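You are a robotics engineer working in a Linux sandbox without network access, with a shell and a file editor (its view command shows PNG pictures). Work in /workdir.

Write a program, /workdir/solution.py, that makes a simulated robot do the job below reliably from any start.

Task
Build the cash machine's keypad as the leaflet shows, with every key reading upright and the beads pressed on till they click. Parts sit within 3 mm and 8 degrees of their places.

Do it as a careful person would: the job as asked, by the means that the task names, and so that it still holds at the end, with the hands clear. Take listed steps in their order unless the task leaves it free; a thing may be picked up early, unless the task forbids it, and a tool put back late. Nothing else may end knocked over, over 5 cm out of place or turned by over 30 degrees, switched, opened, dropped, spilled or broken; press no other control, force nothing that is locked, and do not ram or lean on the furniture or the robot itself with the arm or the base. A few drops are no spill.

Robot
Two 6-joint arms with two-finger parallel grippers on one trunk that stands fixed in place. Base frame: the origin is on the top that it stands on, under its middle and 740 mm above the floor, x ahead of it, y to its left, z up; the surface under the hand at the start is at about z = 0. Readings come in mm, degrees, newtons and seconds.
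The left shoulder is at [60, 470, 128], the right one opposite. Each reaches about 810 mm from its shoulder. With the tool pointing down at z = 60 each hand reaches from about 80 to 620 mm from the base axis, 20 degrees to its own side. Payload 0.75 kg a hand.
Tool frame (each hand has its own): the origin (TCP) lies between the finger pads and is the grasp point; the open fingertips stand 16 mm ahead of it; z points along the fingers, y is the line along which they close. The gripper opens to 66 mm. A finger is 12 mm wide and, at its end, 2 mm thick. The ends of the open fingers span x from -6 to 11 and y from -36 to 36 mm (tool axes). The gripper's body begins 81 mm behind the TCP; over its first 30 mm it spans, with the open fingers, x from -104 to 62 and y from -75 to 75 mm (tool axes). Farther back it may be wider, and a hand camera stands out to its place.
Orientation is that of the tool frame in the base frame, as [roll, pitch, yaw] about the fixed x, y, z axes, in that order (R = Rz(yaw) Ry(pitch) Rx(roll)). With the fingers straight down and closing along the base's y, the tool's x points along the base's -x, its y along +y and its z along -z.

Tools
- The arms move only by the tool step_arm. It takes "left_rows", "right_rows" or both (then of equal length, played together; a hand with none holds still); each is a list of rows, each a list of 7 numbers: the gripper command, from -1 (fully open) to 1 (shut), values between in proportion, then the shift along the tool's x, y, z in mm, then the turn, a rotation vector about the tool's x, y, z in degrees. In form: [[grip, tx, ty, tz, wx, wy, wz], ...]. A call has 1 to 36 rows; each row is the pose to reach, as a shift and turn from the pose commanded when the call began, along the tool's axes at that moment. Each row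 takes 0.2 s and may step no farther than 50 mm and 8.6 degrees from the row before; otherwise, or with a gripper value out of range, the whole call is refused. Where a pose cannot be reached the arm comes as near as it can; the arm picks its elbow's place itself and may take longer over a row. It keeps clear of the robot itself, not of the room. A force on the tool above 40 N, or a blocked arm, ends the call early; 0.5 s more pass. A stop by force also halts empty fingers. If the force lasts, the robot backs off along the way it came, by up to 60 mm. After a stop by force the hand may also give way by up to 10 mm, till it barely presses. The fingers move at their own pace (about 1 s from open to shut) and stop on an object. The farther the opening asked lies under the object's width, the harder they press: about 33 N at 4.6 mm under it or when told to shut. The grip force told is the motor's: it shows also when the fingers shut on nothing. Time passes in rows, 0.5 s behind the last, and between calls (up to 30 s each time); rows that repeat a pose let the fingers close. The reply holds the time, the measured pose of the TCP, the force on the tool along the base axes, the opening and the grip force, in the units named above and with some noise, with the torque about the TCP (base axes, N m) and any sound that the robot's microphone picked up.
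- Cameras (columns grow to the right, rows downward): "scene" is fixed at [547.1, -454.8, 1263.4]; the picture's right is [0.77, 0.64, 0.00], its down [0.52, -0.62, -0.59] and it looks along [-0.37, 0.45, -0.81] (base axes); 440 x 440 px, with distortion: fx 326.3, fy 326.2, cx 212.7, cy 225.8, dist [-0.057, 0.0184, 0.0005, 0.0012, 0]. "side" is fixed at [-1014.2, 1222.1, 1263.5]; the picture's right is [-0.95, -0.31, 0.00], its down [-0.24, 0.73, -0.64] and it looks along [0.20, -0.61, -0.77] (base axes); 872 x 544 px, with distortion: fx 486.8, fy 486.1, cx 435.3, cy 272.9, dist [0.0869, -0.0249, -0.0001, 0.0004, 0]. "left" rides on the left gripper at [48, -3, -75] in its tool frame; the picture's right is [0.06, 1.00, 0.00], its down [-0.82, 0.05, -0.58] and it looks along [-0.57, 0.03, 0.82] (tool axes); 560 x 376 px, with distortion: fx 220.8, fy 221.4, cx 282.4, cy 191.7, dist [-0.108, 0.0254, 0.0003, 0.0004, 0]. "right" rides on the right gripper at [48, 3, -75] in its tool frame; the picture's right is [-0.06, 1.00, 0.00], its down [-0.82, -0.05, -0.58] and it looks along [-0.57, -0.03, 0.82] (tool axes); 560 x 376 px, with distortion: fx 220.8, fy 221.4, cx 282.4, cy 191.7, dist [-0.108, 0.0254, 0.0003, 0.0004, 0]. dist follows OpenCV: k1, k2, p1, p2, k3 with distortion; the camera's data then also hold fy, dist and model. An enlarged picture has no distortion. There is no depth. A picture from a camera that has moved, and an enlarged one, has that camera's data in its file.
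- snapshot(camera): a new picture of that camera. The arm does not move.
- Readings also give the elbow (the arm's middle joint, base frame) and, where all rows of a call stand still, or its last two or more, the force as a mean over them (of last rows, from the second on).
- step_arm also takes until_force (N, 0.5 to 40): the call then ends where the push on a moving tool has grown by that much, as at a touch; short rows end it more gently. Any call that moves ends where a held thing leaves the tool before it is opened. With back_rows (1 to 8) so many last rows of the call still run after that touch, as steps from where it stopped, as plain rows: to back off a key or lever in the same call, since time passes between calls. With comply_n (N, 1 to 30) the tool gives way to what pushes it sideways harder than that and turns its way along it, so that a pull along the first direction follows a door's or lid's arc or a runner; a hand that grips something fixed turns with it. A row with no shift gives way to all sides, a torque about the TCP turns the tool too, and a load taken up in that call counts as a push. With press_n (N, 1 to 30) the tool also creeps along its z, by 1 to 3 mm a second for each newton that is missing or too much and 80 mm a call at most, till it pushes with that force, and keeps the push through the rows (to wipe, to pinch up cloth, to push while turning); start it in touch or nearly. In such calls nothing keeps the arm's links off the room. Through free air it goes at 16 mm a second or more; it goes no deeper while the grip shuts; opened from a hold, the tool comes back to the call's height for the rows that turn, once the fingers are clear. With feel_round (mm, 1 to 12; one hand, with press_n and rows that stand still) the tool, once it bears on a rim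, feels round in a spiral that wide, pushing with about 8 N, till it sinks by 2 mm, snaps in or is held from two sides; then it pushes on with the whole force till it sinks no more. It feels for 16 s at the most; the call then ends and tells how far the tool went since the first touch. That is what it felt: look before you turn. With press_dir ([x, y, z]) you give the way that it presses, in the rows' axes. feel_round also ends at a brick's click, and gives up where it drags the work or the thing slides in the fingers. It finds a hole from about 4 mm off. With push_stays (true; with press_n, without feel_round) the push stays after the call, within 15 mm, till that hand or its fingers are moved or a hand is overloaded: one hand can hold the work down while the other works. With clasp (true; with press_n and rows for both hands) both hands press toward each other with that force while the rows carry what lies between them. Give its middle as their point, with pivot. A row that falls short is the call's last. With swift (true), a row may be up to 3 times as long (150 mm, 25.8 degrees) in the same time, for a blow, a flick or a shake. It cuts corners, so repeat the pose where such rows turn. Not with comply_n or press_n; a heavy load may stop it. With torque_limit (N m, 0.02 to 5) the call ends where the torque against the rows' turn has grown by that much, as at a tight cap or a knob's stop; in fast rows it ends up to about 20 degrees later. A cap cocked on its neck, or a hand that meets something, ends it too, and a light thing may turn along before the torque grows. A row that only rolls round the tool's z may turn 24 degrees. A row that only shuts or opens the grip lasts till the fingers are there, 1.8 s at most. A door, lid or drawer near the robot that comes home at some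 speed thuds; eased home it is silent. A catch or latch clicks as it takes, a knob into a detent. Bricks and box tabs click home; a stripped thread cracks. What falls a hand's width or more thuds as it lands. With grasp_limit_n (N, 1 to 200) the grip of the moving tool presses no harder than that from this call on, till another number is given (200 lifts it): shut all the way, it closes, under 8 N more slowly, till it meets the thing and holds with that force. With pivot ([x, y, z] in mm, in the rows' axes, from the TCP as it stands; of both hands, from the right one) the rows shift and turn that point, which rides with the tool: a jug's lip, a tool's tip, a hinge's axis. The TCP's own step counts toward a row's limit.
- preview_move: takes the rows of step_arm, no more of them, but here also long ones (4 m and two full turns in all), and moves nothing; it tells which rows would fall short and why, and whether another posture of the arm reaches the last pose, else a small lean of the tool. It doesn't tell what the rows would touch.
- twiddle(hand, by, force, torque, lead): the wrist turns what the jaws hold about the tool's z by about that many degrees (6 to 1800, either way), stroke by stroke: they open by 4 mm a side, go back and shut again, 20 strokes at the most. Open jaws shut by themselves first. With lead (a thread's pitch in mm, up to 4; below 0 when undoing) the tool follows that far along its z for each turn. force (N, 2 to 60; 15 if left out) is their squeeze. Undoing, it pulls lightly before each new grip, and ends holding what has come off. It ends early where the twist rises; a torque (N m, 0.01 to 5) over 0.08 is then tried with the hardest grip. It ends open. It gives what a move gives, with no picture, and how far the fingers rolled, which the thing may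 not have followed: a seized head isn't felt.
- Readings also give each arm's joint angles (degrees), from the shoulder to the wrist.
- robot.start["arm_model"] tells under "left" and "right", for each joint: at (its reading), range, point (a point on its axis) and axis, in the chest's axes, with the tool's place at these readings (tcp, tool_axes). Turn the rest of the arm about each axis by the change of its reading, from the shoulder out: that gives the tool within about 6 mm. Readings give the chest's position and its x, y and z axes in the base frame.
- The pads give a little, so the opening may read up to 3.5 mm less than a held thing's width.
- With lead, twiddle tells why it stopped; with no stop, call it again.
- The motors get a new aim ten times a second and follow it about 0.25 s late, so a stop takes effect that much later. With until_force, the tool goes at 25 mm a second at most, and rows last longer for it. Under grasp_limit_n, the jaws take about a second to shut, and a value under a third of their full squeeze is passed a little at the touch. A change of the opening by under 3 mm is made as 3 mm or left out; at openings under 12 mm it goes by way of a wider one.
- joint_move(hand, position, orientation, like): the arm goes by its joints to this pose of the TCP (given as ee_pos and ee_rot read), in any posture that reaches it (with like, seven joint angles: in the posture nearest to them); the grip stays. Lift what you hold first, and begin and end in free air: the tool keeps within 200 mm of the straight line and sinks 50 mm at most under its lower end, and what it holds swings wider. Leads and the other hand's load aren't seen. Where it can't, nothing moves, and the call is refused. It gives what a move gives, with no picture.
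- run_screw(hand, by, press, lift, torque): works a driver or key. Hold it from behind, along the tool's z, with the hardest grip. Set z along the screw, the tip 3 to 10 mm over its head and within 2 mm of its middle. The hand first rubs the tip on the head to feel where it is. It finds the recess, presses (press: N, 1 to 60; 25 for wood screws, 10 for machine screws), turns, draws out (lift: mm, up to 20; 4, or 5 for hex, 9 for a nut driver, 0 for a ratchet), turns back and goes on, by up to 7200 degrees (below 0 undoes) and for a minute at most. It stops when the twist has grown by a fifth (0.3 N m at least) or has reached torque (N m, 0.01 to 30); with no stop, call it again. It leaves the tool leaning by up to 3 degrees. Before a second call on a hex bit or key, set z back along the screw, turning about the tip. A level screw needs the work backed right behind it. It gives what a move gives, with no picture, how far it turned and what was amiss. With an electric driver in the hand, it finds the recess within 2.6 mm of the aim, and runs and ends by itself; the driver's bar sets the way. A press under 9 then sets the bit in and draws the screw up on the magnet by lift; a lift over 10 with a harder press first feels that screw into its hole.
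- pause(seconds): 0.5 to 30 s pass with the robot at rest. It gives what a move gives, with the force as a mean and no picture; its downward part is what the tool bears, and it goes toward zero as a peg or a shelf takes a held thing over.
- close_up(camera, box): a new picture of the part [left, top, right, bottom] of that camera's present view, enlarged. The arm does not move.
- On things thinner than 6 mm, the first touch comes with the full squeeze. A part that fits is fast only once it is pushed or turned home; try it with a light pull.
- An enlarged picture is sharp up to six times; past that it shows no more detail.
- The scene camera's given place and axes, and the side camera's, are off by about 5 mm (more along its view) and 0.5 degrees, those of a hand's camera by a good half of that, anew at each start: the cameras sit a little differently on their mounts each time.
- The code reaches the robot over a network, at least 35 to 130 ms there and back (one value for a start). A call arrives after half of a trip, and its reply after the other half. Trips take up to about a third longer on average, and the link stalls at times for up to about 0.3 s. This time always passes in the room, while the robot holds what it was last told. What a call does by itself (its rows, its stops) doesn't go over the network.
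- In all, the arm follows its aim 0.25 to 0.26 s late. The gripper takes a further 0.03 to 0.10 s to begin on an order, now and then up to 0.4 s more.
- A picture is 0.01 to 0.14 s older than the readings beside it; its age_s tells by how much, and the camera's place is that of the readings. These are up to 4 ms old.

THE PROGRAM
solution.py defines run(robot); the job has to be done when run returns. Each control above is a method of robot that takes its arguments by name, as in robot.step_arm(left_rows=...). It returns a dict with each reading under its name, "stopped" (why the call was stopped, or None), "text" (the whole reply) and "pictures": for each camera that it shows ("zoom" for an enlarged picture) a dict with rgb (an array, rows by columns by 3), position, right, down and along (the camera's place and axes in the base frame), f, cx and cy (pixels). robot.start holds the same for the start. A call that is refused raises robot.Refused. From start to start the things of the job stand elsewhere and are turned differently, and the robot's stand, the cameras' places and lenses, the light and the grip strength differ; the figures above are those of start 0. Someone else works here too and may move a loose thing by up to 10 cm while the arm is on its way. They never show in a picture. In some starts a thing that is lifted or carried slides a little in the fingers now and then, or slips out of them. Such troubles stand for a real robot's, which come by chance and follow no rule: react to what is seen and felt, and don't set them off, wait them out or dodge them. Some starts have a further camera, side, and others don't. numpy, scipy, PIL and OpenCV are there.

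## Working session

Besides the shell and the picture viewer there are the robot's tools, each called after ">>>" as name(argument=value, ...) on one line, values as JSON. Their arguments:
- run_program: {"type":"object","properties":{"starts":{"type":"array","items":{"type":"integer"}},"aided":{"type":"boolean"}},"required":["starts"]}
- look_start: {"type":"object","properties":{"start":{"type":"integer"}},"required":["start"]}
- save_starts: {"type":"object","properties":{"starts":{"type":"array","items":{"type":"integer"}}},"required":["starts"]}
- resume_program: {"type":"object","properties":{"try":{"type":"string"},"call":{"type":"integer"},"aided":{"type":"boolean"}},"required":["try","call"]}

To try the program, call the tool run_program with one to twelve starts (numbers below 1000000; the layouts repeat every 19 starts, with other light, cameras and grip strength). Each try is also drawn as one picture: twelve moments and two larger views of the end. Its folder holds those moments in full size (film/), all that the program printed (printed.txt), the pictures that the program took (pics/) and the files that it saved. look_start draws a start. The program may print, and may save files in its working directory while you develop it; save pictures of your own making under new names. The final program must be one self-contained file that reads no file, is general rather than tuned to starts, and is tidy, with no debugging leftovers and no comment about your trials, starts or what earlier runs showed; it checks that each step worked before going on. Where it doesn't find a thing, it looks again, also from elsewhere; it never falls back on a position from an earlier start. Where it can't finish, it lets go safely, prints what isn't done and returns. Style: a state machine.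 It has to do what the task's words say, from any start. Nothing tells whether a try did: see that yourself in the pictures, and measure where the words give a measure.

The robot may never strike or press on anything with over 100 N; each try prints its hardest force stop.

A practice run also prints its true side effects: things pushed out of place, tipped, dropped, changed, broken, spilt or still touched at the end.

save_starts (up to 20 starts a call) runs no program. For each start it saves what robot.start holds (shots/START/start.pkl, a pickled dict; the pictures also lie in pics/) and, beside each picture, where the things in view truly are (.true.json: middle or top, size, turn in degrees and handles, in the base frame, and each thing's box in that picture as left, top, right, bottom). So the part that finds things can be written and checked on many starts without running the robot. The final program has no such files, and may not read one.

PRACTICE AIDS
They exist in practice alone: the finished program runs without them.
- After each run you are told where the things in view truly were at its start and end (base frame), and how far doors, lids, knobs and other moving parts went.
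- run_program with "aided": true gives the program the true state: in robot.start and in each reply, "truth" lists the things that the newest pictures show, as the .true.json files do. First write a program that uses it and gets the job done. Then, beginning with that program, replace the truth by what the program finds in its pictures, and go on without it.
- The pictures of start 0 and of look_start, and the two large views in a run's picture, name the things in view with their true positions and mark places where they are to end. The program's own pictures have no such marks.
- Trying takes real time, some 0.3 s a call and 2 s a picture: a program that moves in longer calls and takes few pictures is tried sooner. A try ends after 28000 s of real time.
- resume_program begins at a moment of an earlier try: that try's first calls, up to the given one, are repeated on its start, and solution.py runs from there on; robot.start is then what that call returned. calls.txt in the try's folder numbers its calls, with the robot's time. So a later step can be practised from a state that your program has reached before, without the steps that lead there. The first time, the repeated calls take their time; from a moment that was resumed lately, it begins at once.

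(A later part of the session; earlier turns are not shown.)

>>> run_program(starts=[1,2,3,5,6,8,10,13,14,16])

```text
start 1: the program ran to its end; ended at 538 s after 355 calls; force stops 0; side effects: none; picture: runs/019_start1/film.png
truly, at the start (base frame, mm): push switch middle [357.0, 93.0, 16.0], turned -67.0 degrees; spring stick middle [487.0, 47.0, 16.0], turned -4.0 degrees; key frame middle [400.0, -365.0, 23.0], turned -90.0 degrees; number one key middle [218.0, 310.0, 11.0], turned 123.0 degrees; number two key middle [93.0, -155.0, 11.0], turned 162.0 degrees; number three key middle [281.0, 46.0, 19.0], turned 78.0 degrees; number four key middle [367.0, 255.0, 19.0], turned 55.0 degrees; number five key middle [270.0, -385.0, 19.0], turned -87.0 degrees; number six key middle [490.0, 203.0, 19.0], turned 95.0 degrees; number seven key middle [219.0, -225.0, 19.0], turned 2.0 degrees; number eight key middle [482.0, 245.0, 19.0], turned -81.0 degrees; number nine key middle [372.0, 23.0, 19.0], turned 52.0 degrees; cancel key middle [483.0, 154.0, 19.0], turned 96.0 degrees; confirm key middle [247.0, -455.0, 19.0], turned -45.0 degrees; red bead middle [504.0, -189.0, 8.0], turned -104.0 degrees; red bead middle [446.0, -55.0, 16.0], turned -77.0 degrees
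truly, at the end (base frame, mm): push switch middle [299.0, -165.0, 23.0], turned -90.0 degrees; spring stick middle [487.0, 47.0, 16.0], turned -4.0 degrees; key frame middle [400.0, -365.0, 23.0], turned -90.0 degrees; number one key middle [218.0, 310.0, 11.0], turned 123.0 degrees; number two key middle [93.0, -155.0, 11.0], turned 162.0 degrees; number three key middle [281.0, 46.0, 19.0], turned 78.0 degrees; number four key middle [367.0, 255.0, 19.0], turned 55.0 degrees; number five key middle [270.0, -385.0, 19.0], turned -87.0 degrees; number six key middle [490.0, 203.0, 19.0], turned 95.0 degrees; number seven key middle [219.0, -225.0, 19.0], turned 2.0 degrees; number eight key middle [482.0, 245.0, 19.0], turned -81.0 degrees; number nine key middle [443.0, 49.0, 19.0], turned 61.0 degrees; cancel key middle [483.0, 154.0, 19.0], turned 96.0 degrees; confirm key middle [247.0, -455.0, 19.0], turned -45.0 degrees; red bead middle [446.0, -55.0, 16.0], turned -77.0 degrees; red bead middle [446.0, 113.0, 16.0], turned -119.0 degrees
Not done: switch, stick, frame, bead 1, bead 2, bead 3, 1, 2, 3, 4, 5, 6, 7, 8, 9, confirm, cancel

start 2: the program ran to its end; ended at 1930 s after 1360 calls; force stops 0; side effects: none; picture: runs/019_start2/film.png
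truly, at the start (base frame, mm): push switch middle [429.0, 1.0, 16.0], turned 124.0 degrees; spring stick middle [342.0, 183.0, 16.0], turned -174.0 degrees; key frame middle [350.0, -315.0, 23.0], turned -90.0 degrees; number one key middle [287.0, 205.0, 19.0], turned 48.0 degrees; number two key middle [88.0, -91.0, 11.0], turned 79.0 degrees; number three key middle [275.0, 74.0, 19.0], turned 90.0 degrees; number four key middle [276.0, 356.0, 13.0], turned 159.0 degrees; number five key middle [144.0, -329.0, 13.0], turned -104.0 degrees; number six key middle [138.0, 233.0, 13.0], turned -87.0 degrees; number seven key middle [142.0, -220.0, 13.0], turned -106.0 degrees; number eight key middle [360.0, 377.0, 11.0], turned -18.0 degrees; number nine key middle [459.0, 148.0, 14.0], turned -98.0 degrees; cancel key middle [443.0, 273.0, 19.0], turned 52.0 degrees; confirm key middle [229.0, -424.0, 19.0], turned 71.0 degrees; red bead middle [454.0, -189.0, 8.0], turned -128.0 degrees; red bead middle [415.0, -141.0, 16.0], turned -44.0 degrees
truly, at the end (base frame, mm): push switch middle [248.0, -116.0, 22.0], turned 0.0 degrees; spring stick middle [278.0, -115.0, 22.0], turned -90.0 degrees; key frame middle [279.0, -58.0, 35.0], turned -90.0 degrees; number one key middle [317.0, 7.0, 43.0], turned -90.0 degrees; number two key middle [317.0, -31.0, 43.0], turned -90.0 degrees; number three key middle [317.0, -69.0, 43.0], turned -90.0 degrees; number four key middle [278.0, 8.0, 43.0], turned -90.0 degrees; number five key middle [279.0, -30.0, 43.0], turned -90.0 degrees; number six key middle [279.0, -68.0, 43.0], turned -90.0 degrees; number seven key middle [241.0, 8.0, 43.0], turned -90.0 degrees; number eight key middle [240.0, -30.0, 43.0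], turned -90.0 degrees; number nine key middle [241.0, -68.0, 43.0], turned -90.0 degrees; cancel key middle [309.0, -114.0, 41.0], turned -90.0 degrees; confirm key middle [254.0, -114.0, 41.0], turned -90.0 degrees; red bead middle [280.0, -151.0, 46.0], turned -102.0 degrees; red bead middle [341.0, 31.0, 46.0], turned -69.0 degrees
Trouble at stick: something is in the fingers' way
Trouble at stick: something is in the fingers' way
Trouble at stick: something is in the fingers' way
Trouble at stick: something is in the fingers' way
Trouble at stick: something is in the fingers' way
Trouble at stick: something is in the fingers' way
Trouble at stick: something is in the fingers' way
Trouble at stick: something is in the fingers' way
Trouble at confirm: the confirm does not go into its seat
The keypad is built.

start 3: the program ran to its end; ended at 1330 s after 958 calls; force stops 0; side effects: none; picture: runs/019_start3/film.png
truly, at the start (base frame, mm): push switch middle [458.0, -4.0, 16.0], turned -109.0 degrees; spring stick middle [406.0, 115.0, 16.0], turned -90.0 degrees; key frame middle [400.0, -365.0, 23.0], turned -90.0 degrees; number one key middle [518.0, 147.0, 13.0], turned 160.0 degrees; number two key middle [138.0, -241.0, 11.0], turned -2.0 degrees; number three key middle [220.0, 55.0, 19.0], turned -172.0 degrees; number four key middle [438.0, 179.0, 19.0], turned -139.0 degrees; number five key middle [270.0, -385.0, 19.0], turned -87.0 degrees; number six key middle [269.0, 164.0, 19.0], turned 20.0 degrees; number seven key middle [139.0, -182.0, 11.0], turned 50.0 degrees; number eight key middle [346.0, 184.0, 19.0], turned 133.0 degrees; number nine key middle [373.0, 70.0, 19.0], turned 84.0 degrees; cancel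 key middle [211.0, -52.0, 18.0], turned 87.0 degrees; confirm key middle [233.0, -433.0, 19.0], turned 78.0 degrees; red bead middle [514.0, -114.0, 8.0], turned -96.0 degrees; red bead middle [444.0, -128.0, 16.0], turned -139.0 degrees
truly, at the end (base frame, mm): push switch middle [299.0, -167.0, 22.0], turned 180.0 degrees; spring stick middle [329.0, -166.0, 22.0], turned -90.0 degrees; key frame middle [329.0, -111.0, 35.0], turned -90.0 degrees; number one key middle [367.0, -45.0, 43.0], turned -90.0 degrees; number two key middle [367.0, -83.0, 43.0], turned -90.0 degrees; number three key middle [367.0, -120.0, 43.0], turned -90.0 degrees; number four key middle [329.0, -45.0, 43.0], turned -90.0 degrees; number five key middle [330.0, -83.0, 43.0], turned -90.0 degrees; number six key middle [329.0, -121.0, 43.0], turned -90.0 degrees; number seven key middle [291.0, -45.0, 43.0], turned -90.0 degrees; number eight key middle [292.0, -83.0, 43.0], turned -90.0 degrees; number nine key middle [291.0, -120.0, 43.0], turned -90.0 degrees; cancel key middle [360.0, -167.0, 41.0], turned -90.0 degrees; confirm key middle [304.0, -167.0, 41.0], turned -90.0 degrees; red bead middle [330.0, -202.0, 46.0], turned -11.0 degrees; red bead middle [392.0, -20.0, 46.0], turned 141.0 degrees
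Trouble at bead 1: no free way for the right arm
Not done: bead 3 (no click was heard)

start 5: the program ran to its end; ended at 1502 s after 1077 calls; force stops 0; side effects: none; picture: runs/019_start5/film.png
truly, at the start (base frame, mm): push switch middle [384.0, -131.0, 16.0], turned -120.0 degrees; spring stick middle [450.0, 130.0, 15.0], turned -56.0 degrees; key frame middle [350.0, -315.0, 23.0], turned -90.0 degrees; number one key middle [400.0, 285.0, 19.0], turned -136.0 degrees; number two key middle [78.0, -99.0, 11.0], turned -121.0 degrees; number three key middle [283.0, 167.0, 19.0], turned -7.0 degrees; number four key middle [153.0, 127.0, 15.0], turned 25.0 degrees; number five key middle [151.0, -300.0, 14.0], turned 10.0 degrees; number six key middle [237.0, 343.0, 15.0], turned -162.0 degrees; number seven key middle [210.0, -275.0, 19.0], turned -82.0 degrees; number eight key middle [156.0, 0.0, 15.0], turned -82.0 degrees; number nine key middle [300.0, 85.0, 19.0], turned 158.0 degrees; cancel key middle [243.0, 109.0, 19.0], turned -74.0 degrees; confirm key middle [188.0, -395.0, 19.0], turned 144.0 degrees; red bead middle [391.0, -184.0, 16.0], turned -122.0 degrees; red bead middle [457.0, -88.0, 8.0], turned -110.0 degrees
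truly, at the end (base frame, mm): push switch middle [249.0, -115.0, 22.0], turned 180.0 degrees; spring stick middle [279.0, -115.0, 22.0], turned -90.0 degrees; key frame middle [281.0, -59.0, 35.0], turned -90.0 degrees; number one key middle [320.0, 7.0, 43.0], turned -90.0 degrees; number two key middle [320.0, -31.0, 43.0], turned -90.0 degrees; number three key middle [319.0, -69.0, 43.0], turned -90.0 degrees; number four key middle [281.0, 8.0, 43.0], turned -90.0 degrees; number five key middle [282.0, -31.0, 43.0], turned -90.0 degrees; number six key middle [281.0, -69.0, 43.0], turned -90.0 degrees; number seven key middle [244.0, 7.0, 43.0], turned -90.0 degrees; number eight key middle [244.0, -32.0, 43.0], turned -90.0 degrees; number nine key middle [243.0, -69.0, 43.0], turned -90.0 degrees; cancel key middle [312.0, -115.0, 41.0], turned -90.0 degrees; confirm key middle [256.0, -115.0, 41.0], turned -90.0 degrees; red bead middle [342.0, 31.0, 46.0], turned -158.0 degrees; red bead middle [218.0, 31.0, 46.0], turned 38.0 degrees
Trouble at confirm: a move of the right arm was cut short
Not done: bead 3 (no click was heard)

start 6: the program ran to its end; ended at 1196 s after 894 calls; force stops 0; side effects: none; picture: runs/019_start6/film.png
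truly, at the start (base frame, mm): push switch middle [359.0, 163.0, 16.0], turned -92.0 degrees; spring stick middle [357.0, 215.0, 16.0], turned -90.0 degrees; key frame middle [350.0, -265.0, 23.0], turned -90.0 degrees; number one key middle [287.0, 374.0, 19.0], turned -84.0 degrees; number two key middle [154.0, -227.0, 15.0], turned -90.0 degrees; number three key middle [228.0, 391.0, 16.0], turned 155.0 degrees; number four key middle [151.0, 150.0, 15.0], turned -161.0 degrees; number five key middle [233.0, -278.0, 19.0], turned -60.0 degrees; number six key middle [149.0, 215.0, 14.0], turned -38.0 degrees; number seven key middle [122.0, -129.0, 11.0], turned -148.0 degrees; number eight key middle [364.0, 394.0, 15.0], turned 110.0 degrees; number nine key middle [290.0, 155.0, 19.0], turned -76.0 degrees; cancel key middle [438.0, 353.0, 19.0], turned 101.0 degrees; confirm key middle [190.0, -362.0, 19.0], turned -140.0 degrees; red bead middle [441.0, 187.0, 16.0], turned 173.0 degrees; red bead middle [444.0, -8.0, 16.0], turned -30.0 degrees
truly, at the end (base frame, mm): spring stick middle [278.0, -66.0, 22.0], turned -90.0 degrees; key frame middle [281.0, -9.0, 35.0], turned -90.0 degrees; number one key middle [319.0, 57.0, 43.0], turned -90.0 degrees; number two key middle [319.0, 19.0, 43.0], turned -90.0 degrees; number three key middle [319.0, -19.0, 43.0], turned -90.0 degrees; number four key middle [280.0, 57.0, 43.0], turned -90.0 degrees; number five key middle [281.0, 19.0, 43.0], turned -90.0 degrees; number six key middle [281.0, -19.0, 43.0], turned -90.0 degrees; number seven key middle [243.0, 57.0, 43.0], turned -90.0 degrees; number eight key middle [243.0, 19.0, 43.0], turned -90.0 degrees; number nine key middle [243.0,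 -19.0, 43.0], turned -90.0 degrees; cancel key middle [312.0, -65.0, 41.0], turned -90.0 degrees; confirm key middle [256.0, -65.0, 41.0], turned -90.0 degrees; red bead middle [342.0, 81.0, 46.0], turned 111.0 degrees; red bead middle [280.0, -101.0, 46.0], turned 53.0 degrees; red bead middle [218.0, 81.0, 46.0], turned 9.0 degrees
Trouble at frame: a move of the right arm was cut short
The keypad is built.

start 8: the program ran to its end; ended at 1416 s after 975 calls; force stops 0; side effects: none; picture: runs/019_start8/film.png
truly, at the start (base frame, mm): push switch middle [509.0, 51.0, 11.0], turned -163.0 degrees; spring stick middle [449.0, -13.0, 16.0], turned -2.0 degrees; key frame middle [400.0, -365.0, 23.0], turned -90.0 degrees; number one key middle [325.0, 186.0, 19.0], turned 82.0 degrees; number two key middle [252.0, -250.0, 19.0], turned 68.0 degrees; number three key middle [490.0, 217.0, 19.0], turned -137.0 degrees; number four key middle [236.0, 129.0, 19.0], turned 98.0 degrees; number five key middle [231.0, -346.0, 19.0], turned -92.0 degrees; number six key middle [191.0, 52.0, 13.0], turned 6.0 degrees; number seven key middle [141.0, -304.0, 11.0], turned 16.0 degrees; number eight key middle [261.0, 238.0, 19.0], turned 41.0 degrees; number nine key middle [520.0, -88.0, 13.0], turned -12.0 degrees; cancel key middle [378.0, 245.0, 19.0], turned 0.0 degrees; confirm key middle [209.0, -441.0, 17.0], turned -81.0 degrees; red bead middle [508.0, -178.0, 8.0], turned -148.0 degrees; red bead middle [465.0, -210.0, 16.0], turned -167.0 degrees
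truly, at the end (base frame, mm): push switch middle [299.0, -165.0, 22.0], turned -90.0 degrees; spring stick middle [329.0, -165.0, 22.0], turned -90.0 degrees; key frame middle [330.0, -109.0, 35.0], turned -90.0 degrees; number one key middle [368.0, -43.0, 43.0], turned -90.0 degrees; number two key middle [368.0, -80.0, 43.0], turned -90.0 degrees; number three key middle [368.0, -118.0, 43.0], turned -90.0 degrees; number four key middle [330.0, -42.0, 43.0], turned -90.0 degrees; number five key middle [330.0, -80.0, 43.0], turned -90.0 degrees; number six key middle [329.0, -118.0, 43.0], turned -90.0 degrees; number seven key middle [292.0, -42.0, 43.0], turned -90.0 degrees; number eight key middle [291.0, -81.0, 43.0], turned -90.0 degrees; number nine key middle [292.0, -118.0, 43.0], turned -90.0 degrees; cancel key middle [360.0, -165.0, 41.0], turned -90.0 degrees; confirm key middle [304.0, -164.0, 41.0], turned -90.0 degrees; red bead middle [330.0, -201.0, 46.0], turned 169.0 degrees; red bead middle [268.0, -19.0, 46.0], turned -41.0 degrees
Trouble at stick: something is in the fingers' way
Trouble at 1: the fingers did not close on the key
Trouble at 9: something is in the fingers' way
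The keypad is built.

start 10: the program ran to its end; ended at 523 s after 348 calls; force stops 0; side effects: none; picture: runs/019_start10/film.png
truly, at the start (base frame, mm): push switch middle [513.0, 101.0, 10.0], turned -106.0 degrees; spring stick middle [442.0, 194.0, 16.0], turned -96.0 degrees; key frame middle [400.0, -215.0, 23.0], turned -90.0 degrees; number one key middle [367.0, 425.0, 19.0], turned 176.0 degrees; number two key middle [282.0, -128.0, 19.0], turned 68.0 degrees; number three key middle [273.0, 183.0, 19.0], turned 38.0 degrees; number four key middle [306.0, 293.0, 19.0], turned 24.0 degrees; number five key middle [202.0, -221.0, 14.0], turned -95.0 degrees; number six key middle [312.0, 379.0, 19.0], turned 99.0 degrees; number seven key middle [150.0, -1.0, 11.0], turned -28.0 degrees; number eight key middle [221.0, 319.0, 19.0], turned -53.0 degrees; number nine key middle [520.0, 28.0, 13.0], turned -8.0 degrees; cancel key middle [254.0, 405.0, 19.0], turned 147.0 degrees; confirm key middle [248.0, -317.0, 19.0], turned -128.0 degrees; red bead middle [433.0, -81.0, 16.0], turned 135.0 degrees; red bead middle [504.0, -134.0, 8.0], turned -3.0 degrees
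truly, at the end (base frame, mm): push switch middle [513.0, 101.0, 10.0], turned -106.0 degrees; spring stick middle [442.0, 194.0, 16.0], turned -96.0 degrees; key frame middle [400.0, -215.0, 23.0], turned -90.0 degrees; number one key middle [367.0, 425.0, 19.0], turned 176.0 degrees; number two key middle [282.0, -128.0, 19.0], turned 68.0 degrees; number three key middle [273.0, 183.0, 19.0], turned 38.0 degrees; number four key middle [306.0, 293.0, 19.0], turned 24.0 degrees; number five key middle [202.0, -221.0, 14.0], turned -95.0 degrees; number six key middle [312.0, 379.0, 19.0], turned 99.0 degrees; number seven key middle [150.0, -1.0, 11.0], turned -28.0 degrees; number eight key middle [221.0, 319.0, 19.0], turned -53.0 degrees; number nine key middle [520.0, 28.0, 13.0], turned -8.0 degrees; cancel key middle [254.0, 405.0, 19.0], turned 147.0 degrees; confirm key middle [248.0, -317.0, 19.0], turned -128.0 degrees; red bead middle [433.0, -81.0, 16.0], turned 135.0 degrees; red bead middle [504.0, -134.0, 8.0], turned -3.0 degrees
Not done: switch, stick, frame, bead 1, bead 2, bead 3, 1, 2, 3, 4, 5, 6, 7, 8, 9, confirm, cancel

start 13: the program ran to its end; ended at 1914 s after 1318 calls; force stops 0; side effects: none; picture: runs/019_start13/film.png
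truly, at the start (base frame, mm): push switch middle [354.0, 42.0, 16.0], turned -174.0 degrees; spring stick middle [406.0, 115.0, 16.0], turned -90.0 degrees; key frame middle [400.0, -365.0, 23.0], turned -90.0 degrees; number one key middle [314.0, 291.0, 15.0], turned 34.0 degrees; number two key middle [160.0, -334.0, 11.0], turned 56.0 degrees; number three key middle [326.0, 126.0, 19.0], turned 179.0 degrees; number four key middle [504.0, 212.0, 16.0], turned 52.0 degrees; number five key middle [199.0, -472.0, 11.0], turned -87.0 degrees; number six key middle [432.0, 253.0, 19.0], turned -139.0 degrees; number seven key middle [200.0, -213.0, 14.0], turned 51.0 degrees; number eight key middle [233.0, 145.0, 19.0], turned -86.0 degrees; number nine key middle [479.0, 24.0, 19.0], turned 59.0 degrees; cancel key middle [339.0, 189.0, 19.0], turned -118.0 degrees; confirm key middle [210.0, -428.0, 17.0], turned -86.0 degrees; red bead middle [509.0, -63.0, 8.0], turned 95.0 degrees; red bead middle [510.0, -160.0, 8.0], turned -178.0 degrees
truly, at the end (base frame, mm): push switch middle [299.0, -165.0, 22.0], turned 90.0 degrees; spring stick middle [328.0, -165.0, 22.0], turned -90.0 degrees; key frame middle [331.0, -109.0, 35.0], turned -90.0 degrees; number one key middle [368.0, -43.0, 43.0], turned -90.0 degrees; number two key middle [369.0, -80.0, 43.0], turned -90.0 degrees; number three key middle [369.0, -119.0, 43.0], turned -90.0 degrees; number four key middle [331.0, -42.0, 43.0], turned -91.0 degrees; number five key middle [199.0, -472.0, 11.0], turned -87.0 degrees; number six key middle [432.0, 253.0, 19.0], turned -139.0 degrees; number seven key middle [199.0, -213.0, 14.0], turned 51.0 degrees; number eight key middle [233.0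, 145.0, 19.0], turned -86.0 degrees; number nine key middle [479.0, 24.0, 19.0], turned 59.0 degrees; cancel key middle [339.0, 189.0, 19.0], turned -118.0 degrees; confirm key middle [209.0, -428.0, 17.0], turned -87.0 degrees; red bead middle [330.0, -201.0, 46.0], turned -109.0 degrees; red bead middle [268.0, -20.0, 46.0], turned 80.0 degrees
Not done: 5, 6, 7, 8, 9, confirm, cancel, bead 3 (no click was heard)

start 14: the program ran to its end; ended at 1294 s after 918 calls; force stops 0; side effects: none; picture: runs/019_start14/film.png
truly, at the start (base frame, mm): push switch middle [403.0, 34.0, 16.0], turned -155.0 degrees; spring stick middle [469.0, 137.0, 16.0], turned -177.0 degrees; key frame middle [400.0, -365.0, 23.0], turned -90.0 degrees; number one key middle [325.0, 74.0, 19.0], turned -177.0 degrees; number two key middle [131.0, -216.0, 11.0], turned -38.0 degrees; number three key middle [410.0, 183.0, 19.0], turned 103.0 degrees; number four key middle [220.0, 79.0, 19.0], turned 23.0 degrees; number five key middle [246.0, -455.0, 19.0], turned 132.0 degrees; number six key middle [189.0, 118.0, 13.0], turned 20.0 degrees; number seven key middle [292.0, -252.0, 19.0], turned 127.0 degrees; number eight key middle [198.0, 171.0, 14.0], turned 117.0 degrees; number nine key middle [441.0, -159.0, 19.0], turned -96.0 degrees; cancel key middle [458.0, 287.0, 17.0], turned -179.0 degrees; confirm key middle [207.0, -356.0, 17.0], turned 147.0 degrees; red bead middle [508.0, -51.0, 8.0], turned -86.0 degrees; red bead middle [486.0, 29.0, 16.0], turned 72.0 degrees
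truly, at the end (base frame, mm): push switch middle [297.0, -166.0, 22.0], turned 180.0 degrees; spring stick middle [329.0, -166.0, 22.0], turned -90.0 degrees; key frame middle [331.0, -109.0, 35.0], turned -90.0 degrees; number one key middle [370.0, -44.0, 43.0], turned -90.0 degrees; number two key middle [368.0, -82.0, 43.0], turned -90.0 degrees; number three key middle [368.0, -120.0, 43.0], turned -90.0 degrees; number four key middle [332.0, -43.0, 43.0], turned -90.0 degrees; number five key middle [332.0, -81.0, 43.0], turned -90.0 degrees; number six key middle [331.0, -119.0, 43.0], turned -89.0 degrees; number seven key middle [294.0, -43.0, 43.0], turned -90.0 degrees; number eight key middle [294.0, -81.0, 43.0], turned -90.0 degrees; number nine key middle [293.0, -119.0, 43.0], turned -90.0 degrees; cancel key middle [362.0, -164.0, 41.0], turned -90.0 degrees; confirm key middle [306.0, -165.0, 41.0], turned -90.0 degrees; red bead middle [330.0, -202.0, 46.0], turned -158.0 degrees; red bead middle [268.0, -20.0, 47.0], turned 52.0 degrees
Not done: bead 3 (no click was heard)

start 16: the program ran to its end; ended at 1664 s after 869 calls; force stops 0; side effects: none; picture: runs/019_start16/film.png
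truly, at the start (base frame, mm): push switch middle [358.0, 78.0, 16.0], turned 46.0 degrees; spring stick middle [447.0, 54.0, 16.0], turned 12.0 degrees; key frame middle [350.0, -365.0, 23.0], turned -90.0 degrees; number one key middle [308.0, 295.0, 11.0], turned 94.0 degrees; number two key middle [97.0, -212.0, 11.0], turned 75.0 degrees; number three key middle [435.0, 140.0, 19.0], turned -89.0 degrees; number four key middle [380.0, 125.0, 19.0], turned 46.0 degrees; number five key middle [173.0, -398.0, 19.0], turned 119.0 degrees; number six key middle [365.0, 271.0, 19.0], turned -23.0 degrees; number seven key middle [120.0, -312.0, 11.0], turned 88.0 degrees; number eight key middle [352.0, 213.0, 19.0], turned -153.0 degrees; number nine key middle [291.0, 108.0, 19.0], turned 165.0 degrees; cancel key middle [455.0, 242.0, 16.0], turned -61.0 degrees; confirm key middle [229.0, -376.0, 19.0], turned -23.0 degrees; red bead middle [427.0, -119.0, 16.0], turned 138.0 degrees; red bead middle [297.0, -240.0, 16.0], turned -92.0 degrees
truly, at the end (base frame, mm): push switch middle [248.0, -166.0, 22.0], turned -93.0 degrees; spring stick middle [305.0, -59.0, 40.0], turned 87.0 degrees; key frame middle [350.0, -365.0, 23.0], turned -90.0 degrees; number one key middle [308.0, 295.0, 11.0], turned 94.0 degrees; number two key middle [97.0, -212.0, 11.0], turned 75.0 degrees; number three key middle [435.0, 140.0, 19.0], turned -89.0 degrees; number four key middle [380.0, 125.0, 19.0], turned 46.0 degrees; number five key middle [173.0, -398.0, 19.0], turned 119.0 degrees; number six key middle [365.0, 271.0, 19.0], turned -23.0 degrees; number seven key middle [120.0, -312.0, 11.0], turned 88.0 degrees; number eight key middle [352.0, 213.0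, 19.0], turned -153.0 degrees; number nine key middle [291.0, 108.0, 19.0], turned 165.0 degrees; cancel key middle [455.0, 242.0, 16.0], turned -61.0 degrees; confirm key middle [229.0, -376.0, 19.0], turned -23.0 degrees; red bead middle [427.0, -119.0, 16.0], turned 138.0 degrees; red bead middle [297.0, -240.0, 16.0], turned -92.0 degrees
Trouble at stick: a move of the right arm was cut short
Not done: stick, frame, bead 1, bead 2, bead 3, 1, 2, 3, 4, 5, 6, 7, 8, 9, confirm, cancel
```

```bash
cd /workdir; ls; wc -l src/*.py; ls runs | tail -20; df -h /workdir | tail -1
```

```text
dev
pics
runs
shots
solution.py
src
start0
v
    85 src/a_geom.py
    62 src/b_kin.py
   215 src/c_view.py
   285 src/d_arm.py
   138 src/e_edges.py
    88 src/f_parts.py
   294 src/g_find.py
   322 src/h_bench.py
    70 src/i_plan.py
    93 src/j_hands.py
   216 src/k_grasp.py
   125 src/l_scout.py
   388 src/m_job.py
  2381 total
013_start20
013_start22
013_start24
013_start29
015_start2
016_start0
016_start16
016_start6
017_start0
018_start0
019_start1
019_start10
019_start13
019_start14
019_start16
019_start2
019_start3
019_start5
019_start6
019_start8
/dev/vda        252G  5.7G   76G   7% /
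```

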